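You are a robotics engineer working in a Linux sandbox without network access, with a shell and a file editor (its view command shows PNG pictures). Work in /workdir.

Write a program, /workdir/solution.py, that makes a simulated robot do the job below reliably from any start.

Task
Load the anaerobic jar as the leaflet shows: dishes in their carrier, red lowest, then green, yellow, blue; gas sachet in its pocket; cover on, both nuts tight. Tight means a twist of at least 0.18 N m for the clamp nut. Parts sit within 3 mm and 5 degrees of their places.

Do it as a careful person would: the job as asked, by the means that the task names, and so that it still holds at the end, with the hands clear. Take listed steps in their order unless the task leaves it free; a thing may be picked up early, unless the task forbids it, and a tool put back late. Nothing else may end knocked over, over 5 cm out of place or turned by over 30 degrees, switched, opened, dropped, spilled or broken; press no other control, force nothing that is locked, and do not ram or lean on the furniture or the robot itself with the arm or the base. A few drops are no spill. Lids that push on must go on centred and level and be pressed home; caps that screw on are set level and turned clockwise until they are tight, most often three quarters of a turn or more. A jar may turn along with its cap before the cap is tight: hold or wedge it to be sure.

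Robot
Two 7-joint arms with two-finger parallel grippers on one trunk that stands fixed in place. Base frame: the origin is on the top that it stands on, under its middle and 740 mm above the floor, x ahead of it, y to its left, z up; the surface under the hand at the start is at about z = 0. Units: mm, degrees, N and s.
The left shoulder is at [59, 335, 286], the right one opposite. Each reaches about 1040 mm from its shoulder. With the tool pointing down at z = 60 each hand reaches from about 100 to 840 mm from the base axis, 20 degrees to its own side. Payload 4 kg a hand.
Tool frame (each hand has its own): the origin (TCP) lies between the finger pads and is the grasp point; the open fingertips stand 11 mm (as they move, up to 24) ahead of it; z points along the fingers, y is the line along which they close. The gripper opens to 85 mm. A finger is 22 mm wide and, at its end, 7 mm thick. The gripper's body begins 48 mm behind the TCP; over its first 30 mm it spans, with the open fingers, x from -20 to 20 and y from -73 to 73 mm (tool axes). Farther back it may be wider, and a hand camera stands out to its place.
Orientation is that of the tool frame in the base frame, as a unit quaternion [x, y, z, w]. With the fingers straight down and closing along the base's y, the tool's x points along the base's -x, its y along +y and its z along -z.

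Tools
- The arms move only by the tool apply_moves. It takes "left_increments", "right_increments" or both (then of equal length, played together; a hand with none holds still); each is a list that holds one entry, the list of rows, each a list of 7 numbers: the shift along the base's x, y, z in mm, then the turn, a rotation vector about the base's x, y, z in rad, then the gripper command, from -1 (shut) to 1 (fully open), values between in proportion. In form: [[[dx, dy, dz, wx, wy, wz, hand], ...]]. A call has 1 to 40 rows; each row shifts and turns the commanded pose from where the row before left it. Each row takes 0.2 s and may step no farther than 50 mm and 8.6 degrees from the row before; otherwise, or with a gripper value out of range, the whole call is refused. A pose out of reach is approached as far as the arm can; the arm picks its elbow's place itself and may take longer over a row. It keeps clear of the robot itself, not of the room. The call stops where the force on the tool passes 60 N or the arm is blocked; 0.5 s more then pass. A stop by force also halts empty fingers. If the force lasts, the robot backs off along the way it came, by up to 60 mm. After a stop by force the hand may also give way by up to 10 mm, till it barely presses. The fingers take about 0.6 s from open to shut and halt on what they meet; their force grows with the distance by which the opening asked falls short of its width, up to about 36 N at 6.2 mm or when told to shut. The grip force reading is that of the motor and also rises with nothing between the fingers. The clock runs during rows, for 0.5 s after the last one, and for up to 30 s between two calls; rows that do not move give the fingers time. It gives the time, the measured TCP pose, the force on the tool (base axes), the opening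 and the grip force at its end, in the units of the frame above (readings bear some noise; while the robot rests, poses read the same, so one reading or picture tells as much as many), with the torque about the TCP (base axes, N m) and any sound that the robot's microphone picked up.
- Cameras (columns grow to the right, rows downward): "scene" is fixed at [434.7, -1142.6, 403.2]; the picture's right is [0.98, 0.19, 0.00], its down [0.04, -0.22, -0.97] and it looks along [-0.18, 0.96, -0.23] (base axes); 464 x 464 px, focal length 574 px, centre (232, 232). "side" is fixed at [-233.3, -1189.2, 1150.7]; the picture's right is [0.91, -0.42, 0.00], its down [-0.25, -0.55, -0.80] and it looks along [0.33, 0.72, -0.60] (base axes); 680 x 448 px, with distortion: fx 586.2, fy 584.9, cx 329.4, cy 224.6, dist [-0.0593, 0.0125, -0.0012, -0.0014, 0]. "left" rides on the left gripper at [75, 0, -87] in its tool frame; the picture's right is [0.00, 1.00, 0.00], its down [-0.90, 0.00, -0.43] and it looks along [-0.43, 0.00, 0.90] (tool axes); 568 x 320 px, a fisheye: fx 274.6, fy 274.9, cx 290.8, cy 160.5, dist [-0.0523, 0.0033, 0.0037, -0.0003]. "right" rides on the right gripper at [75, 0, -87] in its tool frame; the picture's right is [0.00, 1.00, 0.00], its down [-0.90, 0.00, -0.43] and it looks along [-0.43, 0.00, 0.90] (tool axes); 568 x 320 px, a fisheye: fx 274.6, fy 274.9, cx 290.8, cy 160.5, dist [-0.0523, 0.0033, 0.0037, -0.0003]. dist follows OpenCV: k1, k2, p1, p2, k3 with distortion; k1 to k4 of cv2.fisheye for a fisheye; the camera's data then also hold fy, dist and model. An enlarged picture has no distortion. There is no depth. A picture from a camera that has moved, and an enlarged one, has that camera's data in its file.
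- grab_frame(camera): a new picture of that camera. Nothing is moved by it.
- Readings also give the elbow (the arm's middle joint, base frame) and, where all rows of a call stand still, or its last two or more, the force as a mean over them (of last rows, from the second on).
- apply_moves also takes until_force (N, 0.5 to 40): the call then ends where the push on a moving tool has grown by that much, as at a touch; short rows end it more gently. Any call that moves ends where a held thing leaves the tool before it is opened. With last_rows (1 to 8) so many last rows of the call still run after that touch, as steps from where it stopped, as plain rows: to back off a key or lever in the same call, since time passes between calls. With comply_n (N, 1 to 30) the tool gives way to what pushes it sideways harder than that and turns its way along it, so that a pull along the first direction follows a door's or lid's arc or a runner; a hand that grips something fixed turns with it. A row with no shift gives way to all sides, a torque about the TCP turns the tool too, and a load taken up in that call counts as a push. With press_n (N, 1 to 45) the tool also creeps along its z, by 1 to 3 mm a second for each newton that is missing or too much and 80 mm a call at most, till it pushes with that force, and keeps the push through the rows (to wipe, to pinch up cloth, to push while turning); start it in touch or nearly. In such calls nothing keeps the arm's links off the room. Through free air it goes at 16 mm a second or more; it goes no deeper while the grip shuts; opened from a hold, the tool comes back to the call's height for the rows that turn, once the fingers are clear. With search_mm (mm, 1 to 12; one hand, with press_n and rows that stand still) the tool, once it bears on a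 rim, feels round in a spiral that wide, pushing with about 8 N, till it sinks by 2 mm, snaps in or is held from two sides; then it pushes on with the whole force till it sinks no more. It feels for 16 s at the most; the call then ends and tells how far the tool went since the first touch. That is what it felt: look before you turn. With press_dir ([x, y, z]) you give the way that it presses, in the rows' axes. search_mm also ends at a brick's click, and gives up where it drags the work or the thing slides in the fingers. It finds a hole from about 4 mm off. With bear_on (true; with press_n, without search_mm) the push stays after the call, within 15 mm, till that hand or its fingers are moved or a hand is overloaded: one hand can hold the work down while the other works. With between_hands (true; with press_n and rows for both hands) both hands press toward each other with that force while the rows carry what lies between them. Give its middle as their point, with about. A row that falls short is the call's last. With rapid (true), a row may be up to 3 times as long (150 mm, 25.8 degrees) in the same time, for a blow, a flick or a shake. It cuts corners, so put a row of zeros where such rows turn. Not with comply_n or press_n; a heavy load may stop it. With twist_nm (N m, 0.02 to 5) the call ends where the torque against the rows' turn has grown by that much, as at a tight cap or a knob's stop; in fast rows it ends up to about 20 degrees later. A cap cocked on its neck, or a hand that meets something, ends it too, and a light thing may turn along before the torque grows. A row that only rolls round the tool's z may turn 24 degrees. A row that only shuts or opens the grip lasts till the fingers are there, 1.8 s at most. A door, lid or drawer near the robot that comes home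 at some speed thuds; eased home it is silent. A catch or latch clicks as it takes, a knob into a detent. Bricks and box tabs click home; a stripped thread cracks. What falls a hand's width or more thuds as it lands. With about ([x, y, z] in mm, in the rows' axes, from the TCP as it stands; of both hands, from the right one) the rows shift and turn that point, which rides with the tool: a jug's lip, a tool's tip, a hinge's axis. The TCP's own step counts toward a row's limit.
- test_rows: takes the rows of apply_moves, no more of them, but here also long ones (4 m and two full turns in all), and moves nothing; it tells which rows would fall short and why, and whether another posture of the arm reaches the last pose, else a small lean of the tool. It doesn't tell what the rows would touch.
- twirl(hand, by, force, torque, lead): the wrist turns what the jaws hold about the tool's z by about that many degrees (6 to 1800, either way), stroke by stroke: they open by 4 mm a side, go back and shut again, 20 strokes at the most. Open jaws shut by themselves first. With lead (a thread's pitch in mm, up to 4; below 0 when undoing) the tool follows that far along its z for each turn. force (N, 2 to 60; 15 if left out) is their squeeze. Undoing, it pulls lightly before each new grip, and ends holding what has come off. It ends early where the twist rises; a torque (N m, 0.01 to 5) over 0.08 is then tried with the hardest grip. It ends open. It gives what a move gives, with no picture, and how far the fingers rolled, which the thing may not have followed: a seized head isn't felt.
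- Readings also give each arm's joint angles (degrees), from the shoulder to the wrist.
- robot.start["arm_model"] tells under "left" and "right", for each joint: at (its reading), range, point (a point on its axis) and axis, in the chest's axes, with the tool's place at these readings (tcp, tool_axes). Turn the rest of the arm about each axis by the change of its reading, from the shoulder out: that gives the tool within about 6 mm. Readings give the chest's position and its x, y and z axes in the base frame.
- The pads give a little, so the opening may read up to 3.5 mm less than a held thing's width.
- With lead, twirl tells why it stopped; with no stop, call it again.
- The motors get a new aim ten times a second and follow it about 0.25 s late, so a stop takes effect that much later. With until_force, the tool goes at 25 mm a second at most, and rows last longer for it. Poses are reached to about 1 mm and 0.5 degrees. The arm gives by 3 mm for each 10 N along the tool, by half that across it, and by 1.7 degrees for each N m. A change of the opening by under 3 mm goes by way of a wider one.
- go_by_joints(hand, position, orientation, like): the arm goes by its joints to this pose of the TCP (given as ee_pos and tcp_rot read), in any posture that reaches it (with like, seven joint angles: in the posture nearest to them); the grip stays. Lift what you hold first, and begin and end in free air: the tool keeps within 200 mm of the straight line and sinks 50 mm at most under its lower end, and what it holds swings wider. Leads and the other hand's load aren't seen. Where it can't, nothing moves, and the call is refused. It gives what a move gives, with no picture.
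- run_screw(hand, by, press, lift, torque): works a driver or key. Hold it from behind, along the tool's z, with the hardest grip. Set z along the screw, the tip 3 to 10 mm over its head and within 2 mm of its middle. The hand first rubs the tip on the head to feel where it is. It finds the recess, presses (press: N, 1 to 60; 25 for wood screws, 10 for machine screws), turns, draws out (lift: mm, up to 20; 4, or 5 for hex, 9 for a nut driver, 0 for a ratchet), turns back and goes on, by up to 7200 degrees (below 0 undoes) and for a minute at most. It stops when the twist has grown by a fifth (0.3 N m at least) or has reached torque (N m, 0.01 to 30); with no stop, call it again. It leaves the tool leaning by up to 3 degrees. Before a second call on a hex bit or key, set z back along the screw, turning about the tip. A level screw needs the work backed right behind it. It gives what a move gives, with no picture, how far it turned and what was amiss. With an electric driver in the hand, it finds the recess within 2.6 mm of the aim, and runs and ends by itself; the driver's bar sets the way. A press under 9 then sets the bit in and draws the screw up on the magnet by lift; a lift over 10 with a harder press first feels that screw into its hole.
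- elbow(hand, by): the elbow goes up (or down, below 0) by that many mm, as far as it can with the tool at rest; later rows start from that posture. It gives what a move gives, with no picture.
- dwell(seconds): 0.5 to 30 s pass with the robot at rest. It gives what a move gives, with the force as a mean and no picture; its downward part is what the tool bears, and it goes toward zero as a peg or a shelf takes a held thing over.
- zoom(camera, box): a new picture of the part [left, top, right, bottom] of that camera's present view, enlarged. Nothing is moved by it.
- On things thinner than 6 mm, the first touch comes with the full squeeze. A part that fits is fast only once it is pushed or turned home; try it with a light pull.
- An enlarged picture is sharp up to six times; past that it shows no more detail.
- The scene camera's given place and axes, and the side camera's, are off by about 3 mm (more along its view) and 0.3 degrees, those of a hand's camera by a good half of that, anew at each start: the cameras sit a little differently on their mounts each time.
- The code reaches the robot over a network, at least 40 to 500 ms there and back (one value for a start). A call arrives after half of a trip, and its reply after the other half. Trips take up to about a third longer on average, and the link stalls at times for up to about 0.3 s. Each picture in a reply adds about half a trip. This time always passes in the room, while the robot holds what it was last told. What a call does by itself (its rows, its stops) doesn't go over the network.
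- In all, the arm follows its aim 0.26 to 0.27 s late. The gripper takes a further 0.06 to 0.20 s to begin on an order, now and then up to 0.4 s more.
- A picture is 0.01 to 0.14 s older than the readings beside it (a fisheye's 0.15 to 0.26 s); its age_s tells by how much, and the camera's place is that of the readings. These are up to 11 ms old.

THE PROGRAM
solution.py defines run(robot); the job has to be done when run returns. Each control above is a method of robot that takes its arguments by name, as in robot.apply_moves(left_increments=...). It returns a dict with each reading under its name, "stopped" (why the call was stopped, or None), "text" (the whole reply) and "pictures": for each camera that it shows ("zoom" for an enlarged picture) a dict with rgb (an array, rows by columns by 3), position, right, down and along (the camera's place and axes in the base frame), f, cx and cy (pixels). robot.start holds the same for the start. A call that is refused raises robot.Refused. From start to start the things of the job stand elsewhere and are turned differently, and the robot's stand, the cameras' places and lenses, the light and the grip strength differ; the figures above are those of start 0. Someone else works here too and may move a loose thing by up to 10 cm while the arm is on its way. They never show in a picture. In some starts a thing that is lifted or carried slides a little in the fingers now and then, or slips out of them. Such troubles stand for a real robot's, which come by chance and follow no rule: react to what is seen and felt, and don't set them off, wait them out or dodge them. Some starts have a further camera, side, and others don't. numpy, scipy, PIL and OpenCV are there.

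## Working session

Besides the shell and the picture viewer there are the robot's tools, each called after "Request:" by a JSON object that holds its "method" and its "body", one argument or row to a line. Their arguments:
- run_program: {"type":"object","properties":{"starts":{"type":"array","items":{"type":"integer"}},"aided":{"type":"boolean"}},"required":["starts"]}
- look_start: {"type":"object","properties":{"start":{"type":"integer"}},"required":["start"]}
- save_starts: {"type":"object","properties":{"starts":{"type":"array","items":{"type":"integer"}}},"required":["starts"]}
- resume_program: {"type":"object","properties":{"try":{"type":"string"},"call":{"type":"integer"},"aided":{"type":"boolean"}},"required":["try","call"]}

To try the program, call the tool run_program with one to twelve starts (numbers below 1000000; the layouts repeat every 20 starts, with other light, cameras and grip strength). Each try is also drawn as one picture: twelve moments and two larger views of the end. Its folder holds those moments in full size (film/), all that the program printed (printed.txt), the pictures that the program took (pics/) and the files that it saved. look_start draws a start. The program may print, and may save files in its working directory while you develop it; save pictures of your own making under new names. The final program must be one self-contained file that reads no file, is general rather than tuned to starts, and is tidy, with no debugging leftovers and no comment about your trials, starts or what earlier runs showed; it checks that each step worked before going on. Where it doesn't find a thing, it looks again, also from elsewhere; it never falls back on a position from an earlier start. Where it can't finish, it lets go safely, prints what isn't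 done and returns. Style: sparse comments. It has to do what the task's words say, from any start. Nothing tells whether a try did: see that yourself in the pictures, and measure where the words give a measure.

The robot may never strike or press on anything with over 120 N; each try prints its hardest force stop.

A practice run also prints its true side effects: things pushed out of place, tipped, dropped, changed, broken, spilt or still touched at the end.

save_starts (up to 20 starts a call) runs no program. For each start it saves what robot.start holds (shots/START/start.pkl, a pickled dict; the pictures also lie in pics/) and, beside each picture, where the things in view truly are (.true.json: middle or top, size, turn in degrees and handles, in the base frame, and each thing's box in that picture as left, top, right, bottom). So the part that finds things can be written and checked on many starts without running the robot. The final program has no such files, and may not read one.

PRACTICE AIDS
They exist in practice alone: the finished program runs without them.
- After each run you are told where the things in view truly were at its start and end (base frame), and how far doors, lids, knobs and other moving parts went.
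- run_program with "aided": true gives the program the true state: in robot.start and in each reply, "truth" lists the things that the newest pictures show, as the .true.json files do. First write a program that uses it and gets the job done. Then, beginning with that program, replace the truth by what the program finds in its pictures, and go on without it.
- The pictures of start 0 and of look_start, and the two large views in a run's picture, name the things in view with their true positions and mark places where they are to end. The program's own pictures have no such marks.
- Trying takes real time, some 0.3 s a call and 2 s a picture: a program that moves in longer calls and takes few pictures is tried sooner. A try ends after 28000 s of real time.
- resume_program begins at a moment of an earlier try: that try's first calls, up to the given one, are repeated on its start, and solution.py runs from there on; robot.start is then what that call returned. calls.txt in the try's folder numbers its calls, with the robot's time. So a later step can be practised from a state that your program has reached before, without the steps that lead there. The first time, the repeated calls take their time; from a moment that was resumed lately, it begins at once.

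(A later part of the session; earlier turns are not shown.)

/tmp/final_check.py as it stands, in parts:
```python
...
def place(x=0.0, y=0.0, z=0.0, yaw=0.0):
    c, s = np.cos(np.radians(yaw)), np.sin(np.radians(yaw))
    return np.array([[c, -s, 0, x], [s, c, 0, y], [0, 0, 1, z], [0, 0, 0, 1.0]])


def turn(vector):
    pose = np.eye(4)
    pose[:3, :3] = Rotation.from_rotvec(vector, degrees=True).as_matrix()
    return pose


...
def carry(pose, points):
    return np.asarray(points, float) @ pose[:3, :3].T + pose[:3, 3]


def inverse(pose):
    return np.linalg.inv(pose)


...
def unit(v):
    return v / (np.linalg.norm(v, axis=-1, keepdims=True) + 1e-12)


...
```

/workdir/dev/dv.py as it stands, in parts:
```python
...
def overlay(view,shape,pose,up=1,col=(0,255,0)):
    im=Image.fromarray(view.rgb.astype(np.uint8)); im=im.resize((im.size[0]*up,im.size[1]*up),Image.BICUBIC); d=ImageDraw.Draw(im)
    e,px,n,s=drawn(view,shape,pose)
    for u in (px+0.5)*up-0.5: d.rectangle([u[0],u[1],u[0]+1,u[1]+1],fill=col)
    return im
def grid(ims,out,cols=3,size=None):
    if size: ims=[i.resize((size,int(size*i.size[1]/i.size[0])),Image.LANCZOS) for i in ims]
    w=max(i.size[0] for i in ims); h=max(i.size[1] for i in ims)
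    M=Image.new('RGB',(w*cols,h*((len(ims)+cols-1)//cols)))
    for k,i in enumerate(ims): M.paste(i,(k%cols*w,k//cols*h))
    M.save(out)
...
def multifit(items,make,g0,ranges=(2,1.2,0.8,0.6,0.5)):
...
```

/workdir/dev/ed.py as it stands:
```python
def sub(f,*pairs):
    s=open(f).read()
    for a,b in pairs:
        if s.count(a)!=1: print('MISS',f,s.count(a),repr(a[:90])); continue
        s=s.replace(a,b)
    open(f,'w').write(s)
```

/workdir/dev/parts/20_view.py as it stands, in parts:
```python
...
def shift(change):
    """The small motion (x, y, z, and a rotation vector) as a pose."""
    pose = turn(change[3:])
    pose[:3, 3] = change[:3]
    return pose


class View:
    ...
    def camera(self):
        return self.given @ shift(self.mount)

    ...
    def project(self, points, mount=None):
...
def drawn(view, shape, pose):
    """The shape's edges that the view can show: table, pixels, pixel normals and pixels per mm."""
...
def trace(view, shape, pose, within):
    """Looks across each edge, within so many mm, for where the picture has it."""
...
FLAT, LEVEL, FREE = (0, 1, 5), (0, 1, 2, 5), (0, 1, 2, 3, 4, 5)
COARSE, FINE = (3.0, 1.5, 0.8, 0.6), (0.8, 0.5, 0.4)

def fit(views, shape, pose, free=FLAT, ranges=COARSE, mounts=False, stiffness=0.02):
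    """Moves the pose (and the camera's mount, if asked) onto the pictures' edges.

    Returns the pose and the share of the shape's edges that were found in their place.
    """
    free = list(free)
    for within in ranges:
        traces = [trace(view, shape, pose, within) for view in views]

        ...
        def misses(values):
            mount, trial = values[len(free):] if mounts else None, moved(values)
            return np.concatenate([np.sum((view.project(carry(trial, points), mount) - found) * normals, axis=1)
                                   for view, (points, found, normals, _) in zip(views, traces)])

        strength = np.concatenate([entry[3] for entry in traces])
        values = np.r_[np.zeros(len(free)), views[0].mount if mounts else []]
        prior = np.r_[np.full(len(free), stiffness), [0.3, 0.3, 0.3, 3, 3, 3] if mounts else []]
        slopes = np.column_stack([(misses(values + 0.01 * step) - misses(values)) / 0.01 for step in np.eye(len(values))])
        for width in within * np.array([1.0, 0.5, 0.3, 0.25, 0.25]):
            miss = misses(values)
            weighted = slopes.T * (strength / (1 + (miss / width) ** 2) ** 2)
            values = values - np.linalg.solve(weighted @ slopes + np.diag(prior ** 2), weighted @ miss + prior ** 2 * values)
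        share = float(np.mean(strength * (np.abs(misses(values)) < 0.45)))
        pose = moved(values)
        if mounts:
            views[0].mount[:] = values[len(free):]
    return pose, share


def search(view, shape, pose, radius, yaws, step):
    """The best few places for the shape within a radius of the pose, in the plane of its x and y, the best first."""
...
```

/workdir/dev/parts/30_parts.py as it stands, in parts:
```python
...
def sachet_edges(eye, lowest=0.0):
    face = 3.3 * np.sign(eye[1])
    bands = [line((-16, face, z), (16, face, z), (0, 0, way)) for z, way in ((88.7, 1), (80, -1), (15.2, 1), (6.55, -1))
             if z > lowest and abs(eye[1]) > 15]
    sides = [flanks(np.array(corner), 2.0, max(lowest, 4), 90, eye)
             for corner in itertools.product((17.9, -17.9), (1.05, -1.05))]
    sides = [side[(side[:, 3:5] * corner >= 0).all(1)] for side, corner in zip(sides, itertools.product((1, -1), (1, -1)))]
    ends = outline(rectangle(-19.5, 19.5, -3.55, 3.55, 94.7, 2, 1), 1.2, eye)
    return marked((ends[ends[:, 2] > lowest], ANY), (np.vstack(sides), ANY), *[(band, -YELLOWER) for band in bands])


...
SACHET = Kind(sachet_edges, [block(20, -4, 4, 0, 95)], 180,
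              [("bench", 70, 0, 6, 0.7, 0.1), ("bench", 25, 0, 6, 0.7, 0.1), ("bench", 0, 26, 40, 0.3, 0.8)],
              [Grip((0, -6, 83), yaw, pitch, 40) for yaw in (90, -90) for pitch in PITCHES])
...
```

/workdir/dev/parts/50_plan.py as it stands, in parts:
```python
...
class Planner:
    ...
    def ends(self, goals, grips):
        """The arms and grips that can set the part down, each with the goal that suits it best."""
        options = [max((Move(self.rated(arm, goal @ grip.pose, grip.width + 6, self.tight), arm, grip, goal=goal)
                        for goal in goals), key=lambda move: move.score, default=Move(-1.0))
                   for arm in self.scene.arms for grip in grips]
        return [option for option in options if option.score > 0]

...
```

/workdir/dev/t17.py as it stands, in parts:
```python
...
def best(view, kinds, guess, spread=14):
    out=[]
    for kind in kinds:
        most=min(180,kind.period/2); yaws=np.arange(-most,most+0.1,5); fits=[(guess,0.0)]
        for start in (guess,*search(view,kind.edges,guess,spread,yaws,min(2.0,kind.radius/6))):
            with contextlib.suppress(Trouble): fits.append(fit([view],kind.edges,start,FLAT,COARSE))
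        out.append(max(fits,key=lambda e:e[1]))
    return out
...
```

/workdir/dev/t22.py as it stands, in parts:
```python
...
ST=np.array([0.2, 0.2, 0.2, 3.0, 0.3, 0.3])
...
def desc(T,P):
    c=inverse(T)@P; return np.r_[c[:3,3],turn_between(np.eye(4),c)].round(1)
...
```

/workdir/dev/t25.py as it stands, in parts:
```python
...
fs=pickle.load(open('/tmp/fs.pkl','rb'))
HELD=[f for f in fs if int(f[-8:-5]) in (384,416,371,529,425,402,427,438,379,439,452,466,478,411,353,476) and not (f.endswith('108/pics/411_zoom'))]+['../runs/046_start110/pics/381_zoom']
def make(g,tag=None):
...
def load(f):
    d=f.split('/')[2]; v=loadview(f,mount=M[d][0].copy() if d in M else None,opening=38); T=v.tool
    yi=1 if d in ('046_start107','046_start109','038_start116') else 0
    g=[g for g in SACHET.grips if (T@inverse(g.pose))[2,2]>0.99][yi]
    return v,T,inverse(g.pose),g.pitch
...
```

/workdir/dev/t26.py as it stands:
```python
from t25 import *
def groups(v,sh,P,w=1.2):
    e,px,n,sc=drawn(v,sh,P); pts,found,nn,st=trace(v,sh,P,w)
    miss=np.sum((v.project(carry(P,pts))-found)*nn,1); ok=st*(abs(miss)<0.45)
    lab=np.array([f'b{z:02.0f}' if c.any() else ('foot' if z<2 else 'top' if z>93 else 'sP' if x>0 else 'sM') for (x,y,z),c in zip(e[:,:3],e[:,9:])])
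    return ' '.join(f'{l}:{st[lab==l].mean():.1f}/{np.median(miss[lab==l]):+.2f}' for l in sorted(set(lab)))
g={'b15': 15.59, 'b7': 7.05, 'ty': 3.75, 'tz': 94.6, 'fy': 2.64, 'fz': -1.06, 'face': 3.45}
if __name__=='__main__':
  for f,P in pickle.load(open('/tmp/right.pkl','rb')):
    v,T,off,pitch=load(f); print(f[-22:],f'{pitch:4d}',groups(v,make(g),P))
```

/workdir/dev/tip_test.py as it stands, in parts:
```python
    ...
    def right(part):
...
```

View /tmp/m.png

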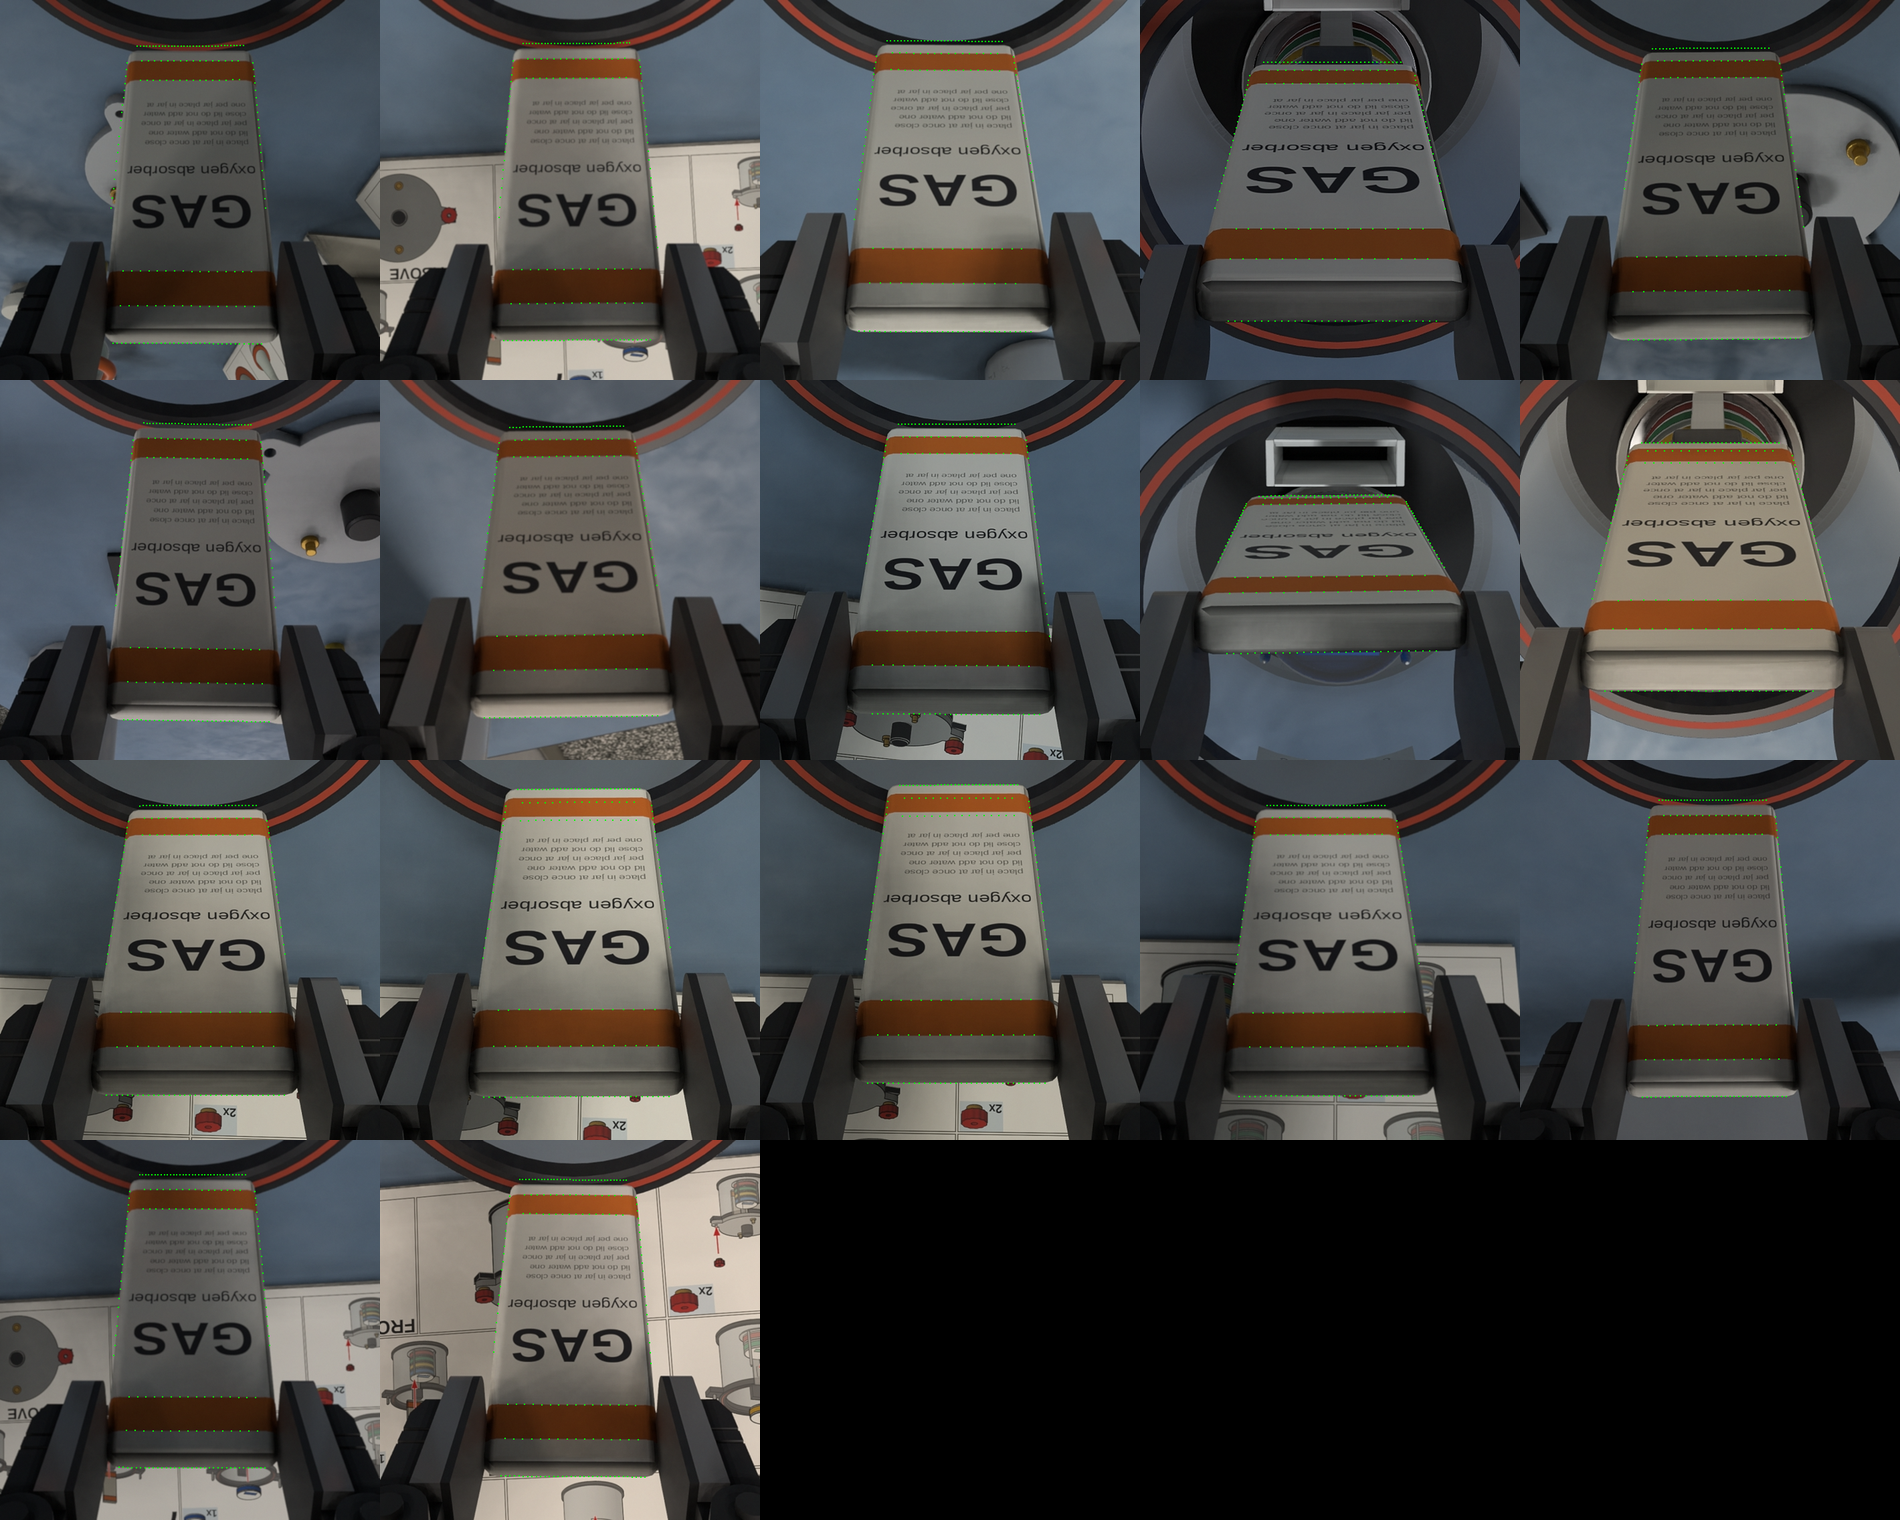

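```bash
cd /workdir/dev; cat > t27.py <<'E'
from t26 import *
def nofoot(g,tag=None):
    sh=make({**g,'fy':3,'fz':1})
    def shape(eye):
        e=sh(eye); return e[e[:,2]>3]
    return shape
g0=dict(b15=15.2,b7=6.55,ty=3.55,tz=94.7); items=[]
for f in HELD:
    v,T,off,pitch=load(f); sh=nofoot(g0); best=(None,0)
    for x,y,z,l in itertools.product((0,),(-2,0,2),(-3,0,3,6),(-1.5,0,1.5,3)):
        P,s=fit([v],functools.partial(moved_edges,sh,off),T@shift([x,y,z,0,l,0]),FREE,(2.0,1.2,0.8,0.6),stiffness=ST)
        pts,found,nn,st=trace(v,sh,P@off,0.6); miss=np.sum((v.project(carry(P@off,pts))-found)*nn,1); s=np.mean(st*np.exp(-(miss/0.25)**2))
        if s>best[1]: best=(P,s)
    print(f[-22:],pitch,desc(T,best[0]),round(best[1],2)); items.append(dict(views=[v],pose=best[0]@off,free=FREE,f=f,T=T,off=off))
g=multifit(items,nofoot,g0,ranges=(0.8,0.6,0.5))
g=multifit(items,make,{**g,'fy':3.0,'fz':1.6},ranges=(1.0,0.8,0.6,0.5))
pickle.dump([(i['f'],i['pose']) for i in items],open('/tmp/right.pkl','wb'))
for i in items: print(i['f'][-22:],desc(i['T'],i['pose']@inverse(i['off'])),groups(i['views'][0],make(g),i['pose']))
grid([overlay(i['views'][0],make(g),i['pose']) for i in items],'/tmp/m.png',5,380)
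E
time python3 t27.py
```

```text
start103/pics/384_zoom -28 [ 0.1  0.3 -3.7  0.  -0.8  0. ] 0.82
start108/pics/416_zoom -28 [-2.9 -1.1  4.2  0.1 -0.2 -0.4] 0.9
start112/pics/371_zoom -14 [ 0.4  1.2 -1.5  0.1  0.5  0.4] 0.84
start116/pics/529_zoom 0 [-1.5 -0.   2.5 -0.1  0.1 -0.1] 0.92
start119/pics/425_zoom -14 [-1.2 -1.2  0.6  0.1 -0.3 -0.5] 0.94
start100/pics/402_zoom -28 [ 2.2 -0.6  0.1 -0.  -0.2  1. ] 0.89
start101/pics/427_zoom -14 [-3.7 -0.3  0.7  0.1 -0.1 -0.7] 0.84
start105/pics/438_zoom -14 [-2.2 -1.8  3.8 -0.1 -0.4  0.3] 0.9
start107/pics/379_zoom 14 [ 1.6 -1.3 -1.8  0.1 -0.4 -0.5] 0.74
start109/pics/439_zoom 0 [-1.   0.1  5.6  0.   0.5 -0. ] 0.93
start111/pics/452_zoom -14 [ 0.   0.2  0.3 -0.1 -0.2 -0.2] 0.97
start111/pics/466_zoom -14 [-0.7  0.1 -0.3  0.   2.1 -0.3] 0.97
start111/pics/478_zoom -14 [-0.4  0.   2.   0.   3.5 -0.2] 0.98
start113/pics/411_zoom -14 [ 0.2  0.3  3.8  0.2 -0.1 -0.1] 0.94
start118/pics/353_zoom -28 [-0.7 -1.2  0.6  0.1 -0.5 -0.2] 0.95
start128/pics/476_zoom -28 [-0.4  0.6  2.4 -0.  -0.3  0.2] 0.91
start110/pics/381_zoom -28 [-0.  -0.7  0.8  0.  -0.4  0.5] 0.92
mad 0.031 share 0.99 {'b15': 15.57, 'b7': 7.01, 'ty': 3.64, 'tz': 94.78}
mad 0.033 share 0.99 {'b15': 15.83, 'b7': 7.33, 'ty': 3.5, 'tz': 94.89, 'fy': 2.98, 'fz': 2.31}
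start103/pics/384_zoom [-0.9  0.5 -2.9  0.2  0.1  0.2] b07:1.0/+0.03 b16:1.0/+0.04 b80:1.0/+0.00 b89:1.0/+0.03 sM:1.0/+0.02 sP:0.9/+0.03 top:1.0/+0.01
start108/pics/416_zoom [-3.8 -0.8  5.   0.4  0.7 -0.1] b07:1.0/+0.09 b16:1.0/+0.04 b80:1.0/+0.05 b89:1.0/+0.02 sM:1.0/+0.03 sP:0.9/-0.01 top:1.0/-0.00
start112/pics/371_zoom [-0.2  1.4 -0.9  0.3  1.1  0.5] b07:1.0/+0.03 b16:1.0/+0.04 b80:1.0/-0.07 b89:1.0/+0.09 sM:1.0/+0.03 sP:1.0/+0.03 top:1.0/-0.05
start116/pics/529_zoom [-2.1 -0.3  3.3 -0.3  0.4 -0.2] b07:1.0/-0.02 b16:1.0/-0.00 b80:1.0/-0.03 b89:1.0/-0.02 sM:1.0/+0.00 sP:1.0/+0.01 top:1.0/-0.03
start119/pics/425_zoom [-2.2 -1.1  1.5  0.3  0.4 -0.4] b07:1.0/+0.04 b16:1.0/-0.03 b80:1.0/+0.01 b89:1.0/+0.00 sM:1.0/-0.05 sP:1.0/-0.01 top:1.0/+0.01
start100/pics/402_zoom [ 1.  -0.7  1.1 -0.1  0.8  1.1] b07:1.0/+0.04 b16:1.0/-0.02 b80:1.0/-0.04 b89:1.0/+0.06 sM:1.0/-0.00 sP:1.0/+0.01 top:1.0/-0.04
start101/pics/427_zoom [-5.1  0.3  2.1  0.5  0.8 -0.4] b07:1.0/+0.07 b16:1.0/+0.02 b80:1.0/-0.03 b89:1.0/+0.09 sM:1.0/+0.01 sP:1.0/+0.01 top:1.0/-0.04
start105/pics/438_zoom [-2.8 -2.   4.4 -0.4  0.1 -0. ] b07:1.0/-0.10 b16:1.0/-0.01 b80:1.0/+0.01 b89:1.0/-0.04 sM:1.0/-0.00 sP:1.0/+0.00 top:1.0/+0.03
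start107/pics/379_zoom [-1.1  0.2  2.8  1.4  0.1  0.1] b07:1.0/+0.04 b16:1.0/-0.04 b80:1.0/+0.03 b89:1.0/-0.01 sM:1.0/-0.02 sP:1.0/-0.02 top:1.0/-0.49
start109/pics/439_zoom [-1.2  0.1  5.9  0.1  0.7 -0. ] b07:1.0/-0.04 b16:1.0/+0.00 b80:1.0/-0.03 b89:1.0/+0.03 sM:1.0/+0.01 sP:1.0/+0.01 top:1.0/-0.03
start111/pics/452_zoom [-0.6  0.1  1.  -0.1  0.3 -0.2] b07:1.0/-0.09 b16:1.0/-0.04 b80:1.0/+0.04 b89:1.0/-0.02 sM:1.0/-0.01 sP:1.0/-0.01 top:1.0/+0.03
start111/pics/466_zoom [-1.3  0.1  0.3  0.   2.6 -0.3] b07:1.0/-0.07 b16:1.0/+0.01 b80:1.0/+0.02 b89:1.0/-0.03 sM:1.0/+0.00 sP:1.0/+0.01 top:1.0/+0.02
start111/pics/478_zoom [-1.   0.   2.5 -0.   4.  -0.2] b07:1.0/-0.06 b16:1.0/+0.04 b80:1.0/+0.03 b89:1.0/-0.06 sM:1.0/+0.00 sP:1.0/+0.03 top:1.0/+0.01
start113/pics/411_zoom [-0.5  0.5  4.4  0.4  0.5  0.1] b07:1.0/+0.05 b16:1.0/-0.01 b80:1.0/+0.07 b89:1.0/-0.03 sM:1.0/+0.00 sP:1.0/-0.00 top:1.0/+0.03
start118/pics/353_zoom [-1.5 -1.   1.4  0.3  0.3 -0. ] b07:1.0/-0.01 b16:1.0/-0.04 b80:1.0/+0.01 b89:1.0/+0.02 sM:1.0/-0.01 sP:1.0/-0.02 top:1.0/-0.00
start128/pics/476_zoom [-1.2  0.5  3.1 -0.2  0.5  0. ] b07:1.0/+0.02 b16:1.0/+0.03 b80:1.0/+0.05 b89:1.0/+0.02 sM:1.0/+0.01 sP:1.0/-0.02 top:1.0/+0.01
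start110/pics/381_zoom [-0.8 -0.6  1.5  0.1  0.4  0.5] b07:1.0/-0.01 b16:1.0/-0.01 b80:1.0/+0.01 b89:1.0/+0.01 sM:1.0/-0.00 sP:1.0/+0.01 top:1.0/-0.01
real	0m34.221s
user	0m35.035s
sys	0m0.173s
```

```bash
cd /workdir/dev; cat > t28.py <<'E'
from t26 import *
items=[]
for f,P in pickle.load(open('/tmp/right.pkl','rb')):
    v,T,off,pitch=load(f); items.append(dict(views=[v],pose=P,free=FREE,f=f,T=T,off=off))
mk=lambda g,tag=None: make({**g,'b15':15.4,'b7':6.8,'ty':3.55,'tz':94.7})
g=multifit(items,mk,{'fy':3.0,'fz':1.8},ranges=(1.0,0.8,0.6,0.5,0.5))
pickle.dump([(i['f'],i['pose']) for i in items],open('/tmp/right2.pkl','wb'))
for i in items: print(i['f'][-22:],desc(i['T'],i['pose']@inverse(i['off'])))
E
python3 t28.py
```

```text
mad 0.031 share 0.99 {'fy': 2.96, 'fz': 1.67}
start103/pics/384_zoom [ 0.1  0.5 -3.8  0.3 -0.7  0.2]
start108/pics/416_zoom [-3.1 -0.9  4.4  0.3  0.  -0.1]
start112/pics/371_zoom [ 0.3  1.6 -1.5  0.4  0.7  0.6]
start116/pics/529_zoom [-1.6 -0.1  2.6 -0.2  0.1 -0.1]
start119/pics/425_zoom [-1.5 -1.   0.8  0.3 -0.1 -0.3]
start100/pics/402_zoom [ 2.4 -0.3 -0.2  0.2 -0.2  1.1]
start101/pics/427_zoom [-4.   0.2  0.9  0.4  0.2 -0.5]
start105/pics/438_zoom [-2.2 -2.2  3.8 -0.5 -0.4 -0.1]
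start107/pics/379_zoom [-1.   0.2  2.6  1.3  0.   0.1]
start109/pics/439_zoom [-1.   0.1  5.6  0.1  0.5 -0. ]
start111/pics/452_zoom [-0.   0.1  0.4 -0.1 -0.1 -0.2]
start111/pics/466_zoom [-0.7  0.2 -0.3  0.1  2.1 -0.3]
start111/pics/478_zoom [-0.5  0.1  2.   0.   3.6 -0.3]
start113/pics/411_zoom [0.  0.5 3.9 0.4 0.1 0.1]
start118/pics/353_zoom [-0.8 -1.   0.7  0.3 -0.3 -0. ]
start128/pics/476_zoom [-0.5  0.5  2.4 -0.2 -0.1  0. ]
start110/pics/381_zoom [-0.1 -0.6  0.9  0.1 -0.3  0.5]
```

```bash
cd /workdir/dev; PYTHONPATH=. python3 - <<'E'
from ed import sub
sub('parts/30_parts.py',
('(15.2, 1), (6.55, -1))','(15.4, 1), (6.8, -1))'),
('''94.7, 2, 1), 1.2, eye)
''','''94.7, 2, 1), 1.7, eye)
    ends[ends[:, 2] < 2, 1] *= 0.83
'''))
E
nproc
cat > t29.py <<'E'
from t25 import *
import multiprocessing as mp
FULL=(4.0,3.0,1.5,0.8,0.6)
OLD=((0,0,0),(0,5,0),(4,2,0),(-4,2,0),(0,2,7),(0,2,-7),(0,10,0),(0,2,15),(0,2,-15))
def run(view,edges,T,starts,enough,margin,best=None,share=0):
    best=T if best is None else best; n=0
    for (x,z,l),r in starts:
        if share>enough: break
        pose,found=fit([view],edges,T@shift([x,0,z,0,l,0]),FREE,r,stiffness=ST); n+=1
        if found>share+margin: best,share=pose,found
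    return best,share,n
def A0(v,e,T): return run(v,e,T,[(s,FULL) for s in OLD],0.85,0.03)
def A1(v,e,T): return run(v,e,T,[(s,FULL) for s in OLD],0.95,0.01)
def B(v,e,T):
    b,s,n=run(v,e,T,[(s,FULL) for s in OLD],0.85,0.03)
    b2,s,m=run(v,e,b,[((x,z,l),(1.0,0.8,0.6)) for l in (0,2,-2) for x,z in ((0,0),(3.5,-4),(-3.5,4))],0.97,0.01,b,s)
    return b2,s,n+m
def C(v,e,T):
    b,s,n=run(v,e,T,[(s,FULL) for s in OLD],0.85,0.03)
    if s<0.97:
        plane=turn([90,0,0])
        for st in search(v,functools.partial(moved_edges,e,inverse(plane)),b@plane,7,np.arange(-4,4.1,1),1.0):
            pose,found=fit([v],e,st@inverse(plane),FREE,FINE,stiffness=ST); n+=1
            if found>s+0.01: b,s=pose,found
    return b,s,n
def D(v,e,T):
    b,s,n=run(v,e,T,[(s,FULL) for s in OLD],0.85,0.03)
    for rep in range(2):
        b,s,m=run(v,e,b,[((x,z,l),(1.2,0.8,0.6)) for l in (0,2,-2) for x,z in ((0,0),(3.5,-4),(-3.5,4))],0.97,0.01,b,s); n+=m
    return b,s,n
ALG=[A0,A1,B,C,D]
def job(a):
    f,P=a; v,T,off,pitch=load(f); rng=np.random.default_rng(hash(f[-12:-5])%1000); out=[]
    for k in range(8):
        slide=[0,0,0,4,5,8,3,0][k]; lean=[0,0,0,0,0,0,3,-4][k]+rng.normal()*0.5
        believed=place(*(rng.normal(size=3)*0.6+[0,0,slide]))@P   # pose that the robot believes
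        Tt=believed@inverse(off)@shift([0,0,0,0,lean,0]); e=functools.partial(moved_edges,SACHET.edges,off); row=[]
        for alg in ALG:
            t=time.time(); b,s,n=alg(v,e,Tt); err=(b@off)[:3,3]-P[:3,3]; row.append((np.hypot(*err[:2]),s,n,time.time()-t))
        out.append(row)
    return np.array(out)
if __name__=='__main__':
    R=pickle.load(open('/tmp/right2.pkl','rb')); res=mp.Pool(4).map(job,R)
    for (f,P),r in zip(R,res): print(f[-22:],' | '.join(f'{r[:,a,0].max():.1f} {r[:,a,1].min():.2f}' for a in range(len(ALG))))
    r=np.concatenate(res)
    for a,alg in enumerate(ALG): print(alg.__name__,'bad',(r[:,a,0]>0.8).sum(),'of',len(r),'fits',r[:,a,2].mean().round(1),'t',r[:,a,3].mean().round(2))
E
time OMP_NUM_THREADS=1 python3 t29.py
```

```text
2
start103/pics/384_zoom 4.6 0.74 | 4.6 0.74 | 0.8 0.88 | 0.6 0.88 | 0.6 0.88
start108/pics/416_zoom 3.9 0.78 | 3.9 0.78 | 0.1 0.97 | 0.1 0.97 | 0.1 0.97
start112/pics/371_zoom 2.8 0.81 | 2.8 0.81 | 0.6 0.99 | 0.1 0.99 | 0.6 0.99
start116/pics/529_zoom 4.3 0.76 | 4.3 0.76 | 2.0 0.82 | 1.1 0.99 | 1.1 0.98
start119/pics/425_zoom 6.6 0.72 | 6.6 0.72 | 7.5 0.79 | 0.5 0.89 | 0.1 0.99
start100/pics/402_zoom 4.3 0.79 | 4.3 0.79 | 0.2 0.96 | 0.2 0.98 | 0.2 0.97
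start101/pics/427_zoom 2.7 0.80 | 2.7 0.80 | 0.3 0.99 | 0.3 0.99 | 0.3 0.99
start105/pics/438_zoom 1.8 0.94 | 1.8 0.94 | 1.8 0.94 | 1.8 0.94 | 1.7 0.95
start107/pics/379_zoom 32.7 0.94 | 32.7 0.94 | 32.7 0.94 | 32.7 0.99 | 32.7 0.94
start109/pics/439_zoom 1.0 0.97 | 1.0 0.97 | 1.0 0.99 | 1.0 0.99 | 1.0 0.99
start111/pics/452_zoom 3.6 0.81 | 3.6 0.81 | 0.1 1.00 | 1.9 0.82 | 0.1 1.00
start111/pics/466_zoom 0.1 0.98 | 0.1 0.98 | 0.1 0.98 | 0.1 0.98 | 0.1 0.98
start111/pics/478_zoom 0.2 0.98 | 0.2 0.98 | 0.2 0.98 | 0.2 0.98 | 0.2 0.98
start113/pics/411_zoom 1.2 0.90 | 1.2 0.99 | 1.2 0.99 | 1.4 0.99 | 1.2 0.99
start118/pics/353_zoom 3.9 0.81 | 3.9 0.81 | 0.1 0.99 | 0.1 0.98 | 0.1 0.99
start128/pics/476_zoom 4.8 0.79 | 4.8 0.79 | 0.1 0.98 | 0.1 0.98 | 0.1 0.98
start110/pics/381_zoom 3.5 0.80 | 3.5 0.80 | 0.0 0.99 | 0.0 0.99 | 0.0 0.99
A0 bad 42 of 136 fits 2.4 t 0.16
A1 bad 47 of 136 fits 4.0 t 0.26
B bad 24 of 136 fits 4.8 t 0.25
C bad 26 of 136 fits 3.5 t 0.24
D bad 23 of 136 fits 6.4 t 0.32
real	0m44.697s
user	1m26.033s
sys	0m0.189s
```

```bash
cd /workdir/dev; PYTHONPATH=. python3 - <<'E'
from ed import sub
sub('parts/20_view.py',
('mounts=False, stiffness=0.02):','mounts=False, stiffness=0.02, near=0.45):'),
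('(np.abs(misses(values)) < 0.45)','(np.abs(misses(values)) < near)'))
s=open('t29.py').read()
s=s.replace("ALG=[A0,A1,B,C,D]",'''def coarse(v,e,T):
    best,share,n=T,0,0; expected=len(drawn(v,e,T)[0])
    for x,z,l in OLD:
        pose,found=fit([v],e,T@shift([x,0,z,0,l,0]),FREE,FULL,stiffness=ST); n+=1
        found*=min(1,1.25*len(drawn(v,e,pose)[0])/expected)
        if found>share+0.03: best,share=pose,found
        if share>0.85: break
    return best,share,n
def polish(near,steps,reps,ranges=(1.0,0.6,0.5)):
    def alg(v,e,T):
        b,s,n=coarse(v,e,T); ray=unit(carry(inverse(b),v.camera[:3,3]))
        for rep in range(reps):
            fs=[fit([v],e,b@shift([*(ray*d),0,l,0]),FREE,ranges,stiffness=ST,near=near) for l in (0,2,-2) for d in steps]; n+=len(fs)
            b,s=max(fs,key=lambda f:f[1])
            if s>0.95: break
        return b,s,n
    alg.__name__=f'{near} {steps} {reps} {ranges}'
    return alg
ALG=[coarse,polish(0.2,(0,4,-4),2),polish(0.15,(0,4,-4),2),polish(0.2,(0,4,-4),3,(1.5,0.8,0.5))]''')
open('t29.py','w').write(s)
E
time OMP_NUM_THREADS=1 python3 t29.py
```

```text
start103/pics/384_zoom 11.5 0.65 | 11.8 0.58 | 11.8 0.56 | 0.1 0.85
start108/pics/416_zoom 3.9 0.77 | 0.1 0.96 | 0.1 0.95 | 0.1 0.96
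start112/pics/371_zoom 0.1 0.99 | 0.2 0.91 | 0.2 0.82 | 0.1 0.95
start116/pics/529_zoom 4.3 0.76 | 1.1 0.76 | 1.1 0.74 | 1.1 0.77
start119/pics/425_zoom 2.8 0.79 | 0.1 0.97 | 0.1 0.95 | 0.1 0.97
start100/pics/402_zoom 4.3 0.79 | 0.1 0.91 | 0.1 0.89 | 0.2 0.91
start101/pics/427_zoom 6.9 0.72 | 6.8 0.60 | 6.8 0.58 | 0.3 0.91
start105/pics/438_zoom 1.8 0.94 | 1.9 0.78 | 1.9 0.76 | 1.9 0.79
start107/pics/379_zoom 2.9 0.69 | 0.8 0.58 | 0.8 0.54 | 0.8 0.58
start109/pics/439_zoom 4.1 0.81 | 1.0 0.80 | 1.0 0.76 | 0.1 0.97
start111/pics/452_zoom 1.0 0.89 | 0.1 1.00 | 0.1 0.99 | 0.8 0.95
start111/pics/466_zoom 3.6 0.80 | 0.1 1.00 | 0.1 0.99 | 0.1 1.00
start111/pics/478_zoom 0.6 0.92 | 0.1 1.00 | 0.1 0.99 | 0.1 0.99
start113/pics/411_zoom 1.3 0.99 | 1.3 0.75 | 1.3 0.73 | 1.1 0.81
start118/pics/353_zoom 3.9 0.81 | 0.0 0.94 | 0.0 0.93 | 0.0 0.94
start128/pics/476_zoom 4.8 0.79 | 0.1 0.96 | 0.0 0.95 | 0.0 0.96
start110/pics/381_zoom 3.5 0.80 | 0.0 0.98 | 0.0 0.96 | 0.0 0.97
coarse bad 46 of 136 fits 2.6 t 0.17
0.2 (0, 4, -4) 2 (1.0, 0.6, 0.5) bad 27 of 136 fits 16.0 t 0.67
0.15 (0, 4, -4) 2 (1.0, 0.6, 0.5) bad 27 of 136 fits 16.4 t 0.68
0.2 (0, 4, -4) 3 (1.5, 0.8, 0.5) bad 25 of 136 fits 19.4 t 0.79
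real	1m23.558s
user	2m41.252s
sys	0m0.260s
```

```bash
cd /workdir/dev; cat > t30.py <<'E'
from t29 import *
from t26 import groups
ims=[]
for f,P in pickle.load(open('/tmp/right2.pkl','rb')):
    if f[-22:-14] in ('start105','start113','start116'):
        v,T,off,pitch=load(f); e=functools.partial(moved_edges,SACHET.edges,off); Tt=P@inverse(off)
        print(f,'ref',fit([v],e,Tt,FREE,(0.5,),stiffness=ST,near=0.2)[1]); 
        for k in range(4):
            rng=np.random.default_rng(k); b,s,n=ALG[3](v,e,place(*(rng.normal(size=3)*0.6+[0,0,k*1.5]))@Tt); print(desc(Tt,b),round(s,2),groups(v,SACHET.edges,b@off))
            if s<0.9: bad=b
        ims+=[overlay(v,SACHET.edges,P),overlay(v,SACHET.edges,b@off)]
grid(ims,'/tmp/m.png',2,800)
E
python3 t30.py
```

```text
../runs/038_start116/pics/529_zoom ref 0.9827586206896551
[-2.2 -0.5  2.9 -0.1  0.7 -0. ] 0.79 b07:1.0/-0.02 b15:1.0/+0.06 b80:1.0/-0.29 b89:1.0/+0.22 foot:1.0/+0.01 sM:1.0/+0.03 sP:1.0/+0.07 top:1.0/-0.08
[-2.2 -0.5  2.9 -0.   0.7 -0. ] 0.79 b07:1.0/-0.02 b15:1.0/+0.06 b80:1.0/-0.28 b89:1.0/+0.21 foot:1.0/+0.01 sM:1.0/+0.03 sP:1.0/+0.07 top:1.0/-0.08
[-2.3 -0.5  2.9 -0.   0.7 -0. ] 0.79 b07:1.0/-0.02 b15:1.0/+0.06 b80:1.0/-0.28 b89:1.0/+0.22 foot:1.0/+0.01 sM:1.0/+0.02 sP:1.0/+0.07 top:1.0/-0.08
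[-2.3 -0.5  2.9 -0.1  0.7 -0. ] 0.79 b07:1.0/-0.02 b15:1.0/+0.06 b80:1.0/-0.29 b89:1.0/+0.22 foot:1.0/+0.01 sM:1.0/+0.02 sP:1.0/+0.07 top:1.0/-0.08
../runs/046_start105/pics/438_zoom ref 0.9678537901393892
[-3.2 -0.6  3.8 -0.1  1.2  0.1] 0.8 b07:1.0/-0.09 b15:1.0/+0.06 b80:1.0/-0.07 b89:1.0/-0.05 foot:1.0/+0.05 sM:1.0/+0.13 sP:1.0/+0.01 top:1.0/-0.43
[-2.7 -0.7  3.2 -0.2  1.1  0.1] 0.79 b07:1.0/-0.07 b15:1.0/+0.05 b80:1.0/-0.07 b89:1.0/-0.03 foot:1.0/+0.05 sM:1.0/+0.26 sP:1.0/+0.02 top:1.0/-0.32
[-3.2 -0.6  3.8 -0.1  1.2  0.1] 0.8 b07:1.0/-0.09 b15:1.0/+0.06 b80:1.0/-0.07 b89:1.0/-0.05 foot:1.0/+0.04 sM:1.0/+0.13 sP:1.0/+0.01 top:1.0/-0.43
[-3.2 -0.6  3.9 -0.   1.2  0. ] 0.79 b07:1.0/-0.10 b15:1.0/+0.06 b80:1.0/-0.07 b89:1.0/-0.06 foot:1.0/+0.04 sM:1.0/+0.10 sP:1.0/+0.01 top:1.0/-0.44
../runs/046_start113/pics/411_zoom ref 0.9885714285714285
[-2.1 -0.6  2.1 -0.2  0.9 -0. ] 0.81 b07:1.0/+0.03 b15:1.0/+0.07 b80:1.0/-0.21 b89:1.0/+0.21 foot:1.0/+0.01 sM:1.0/+0.36 sP:1.0/+0.05 top:1.0/-0.04
[-2.4 -0.6  2.5 -0.2  1.   0. ] 0.81 b07:1.0/+0.02 b15:1.0/+0.08 b80:1.0/-0.26 b89:1.0/+0.22 foot:1.0/+0.02 sM:1.0/+0.26 sP:1.0/+0.05 top:1.0/-0.03
[-2.2 -0.6  2.3 -0.2  0.9  0. ] 0.81 b07:1.0/+0.03 b15:1.0/+0.07 b80:1.0/-0.21 b89:1.0/+0.21 foot:1.0/+0.02 sM:1.0/+0.32 sP:1.0/+0.04 top:1.0/-0.04
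[-2.3 -0.6  2.4 -0.2  1.  -0. ] 0.84 b07:1.0/+0.03 b15:1.0/+0.08 b80:1.0/-0.21 b89:1.0/+0.21 foot:1.0/+0.02 sM:1.0/+0.28 sP:1.0/+0.06 top:1.0/-0.04
```

```bash
cd /workdir/dev; python3 - <<'E'
s=open('t29.py').read()
i=s.index('ALG=[coarse'); j=s.index('\n',i)
s=s[:i]+'''def pol2(withins,near=0.2):
    def alg(v,e,T):
        b,s,n=coarse(v,e,T); ray=unit(carry(inverse(b),v.camera[:3,3]))+[0,0.15,0]; s=0
        for w in withins:
            fs=[(b,s)]+[fit([v],e,b@shift([*(ray*d),0,l-d/4,0]),FREE,(w,0.6,0.5),stiffness=ST,near=near) for l in (0,2,-2) for d in (0,4,-4)]; n+=9
            b,s=max(fs,key=lambda f:f[1])
            if s>0.96: break
        return b,s,n
    alg.__name__=f'{withins}'
    return alg
ALG=[pol2((1.5,0.6,1.5,0.6)),pol2((1.5,1.5,0.6))]'''+s[j:]
s=s.replace("hash(f[-12:-5])%1000","int(f[-8:-5])")
open('t29.py','w').write(s)
E
time OMP_NUM_THREADS=1 python3 t29.py
```

```text
start103/pics/384_zoom 0.5 0.87 | 1.1 0.87
start108/pics/416_zoom 0.1 0.96 | 0.1 0.96
start112/pics/371_zoom 0.7 1.00 | 0.7 1.00
start116/pics/529_zoom 0.0 0.98 | 0.0 0.98
start119/pics/425_zoom 0.0 0.97 | 0.0 0.97
start100/pics/402_zoom 0.3 0.94 | 0.3 0.94
start101/pics/427_zoom 0.3 0.93 | 0.3 0.93
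start105/pics/438_zoom 0.0 0.96 | 0.0 0.96
start107/pics/379_zoom 0.0 0.99 | 0.0 0.99
start109/pics/439_zoom 0.1 0.97 | 0.1 0.97
start111/pics/452_zoom 0.1 0.99 | 0.1 0.99
start111/pics/466_zoom 0.1 1.00 | 0.1 1.00
start111/pics/478_zoom 0.1 1.00 | 0.1 1.00
start113/pics/411_zoom 0.0 0.99 | 0.0 0.99
start118/pics/353_zoom 0.0 0.94 | 0.0 0.94
start128/pics/476_zoom 0.0 0.96 | 0.0 0.96
start110/pics/381_zoom 0.0 0.98 | 0.0 0.98
(1.5, 0.6, 1.5, 0.6) bad 0 of 136 fits 18.0 t 0.83
(1.5, 1.5, 0.6) bad 1 of 136 fits 15.9 t 0.74
real	1m0.290s
user	1m51.209s
sys	0m0.270s
```

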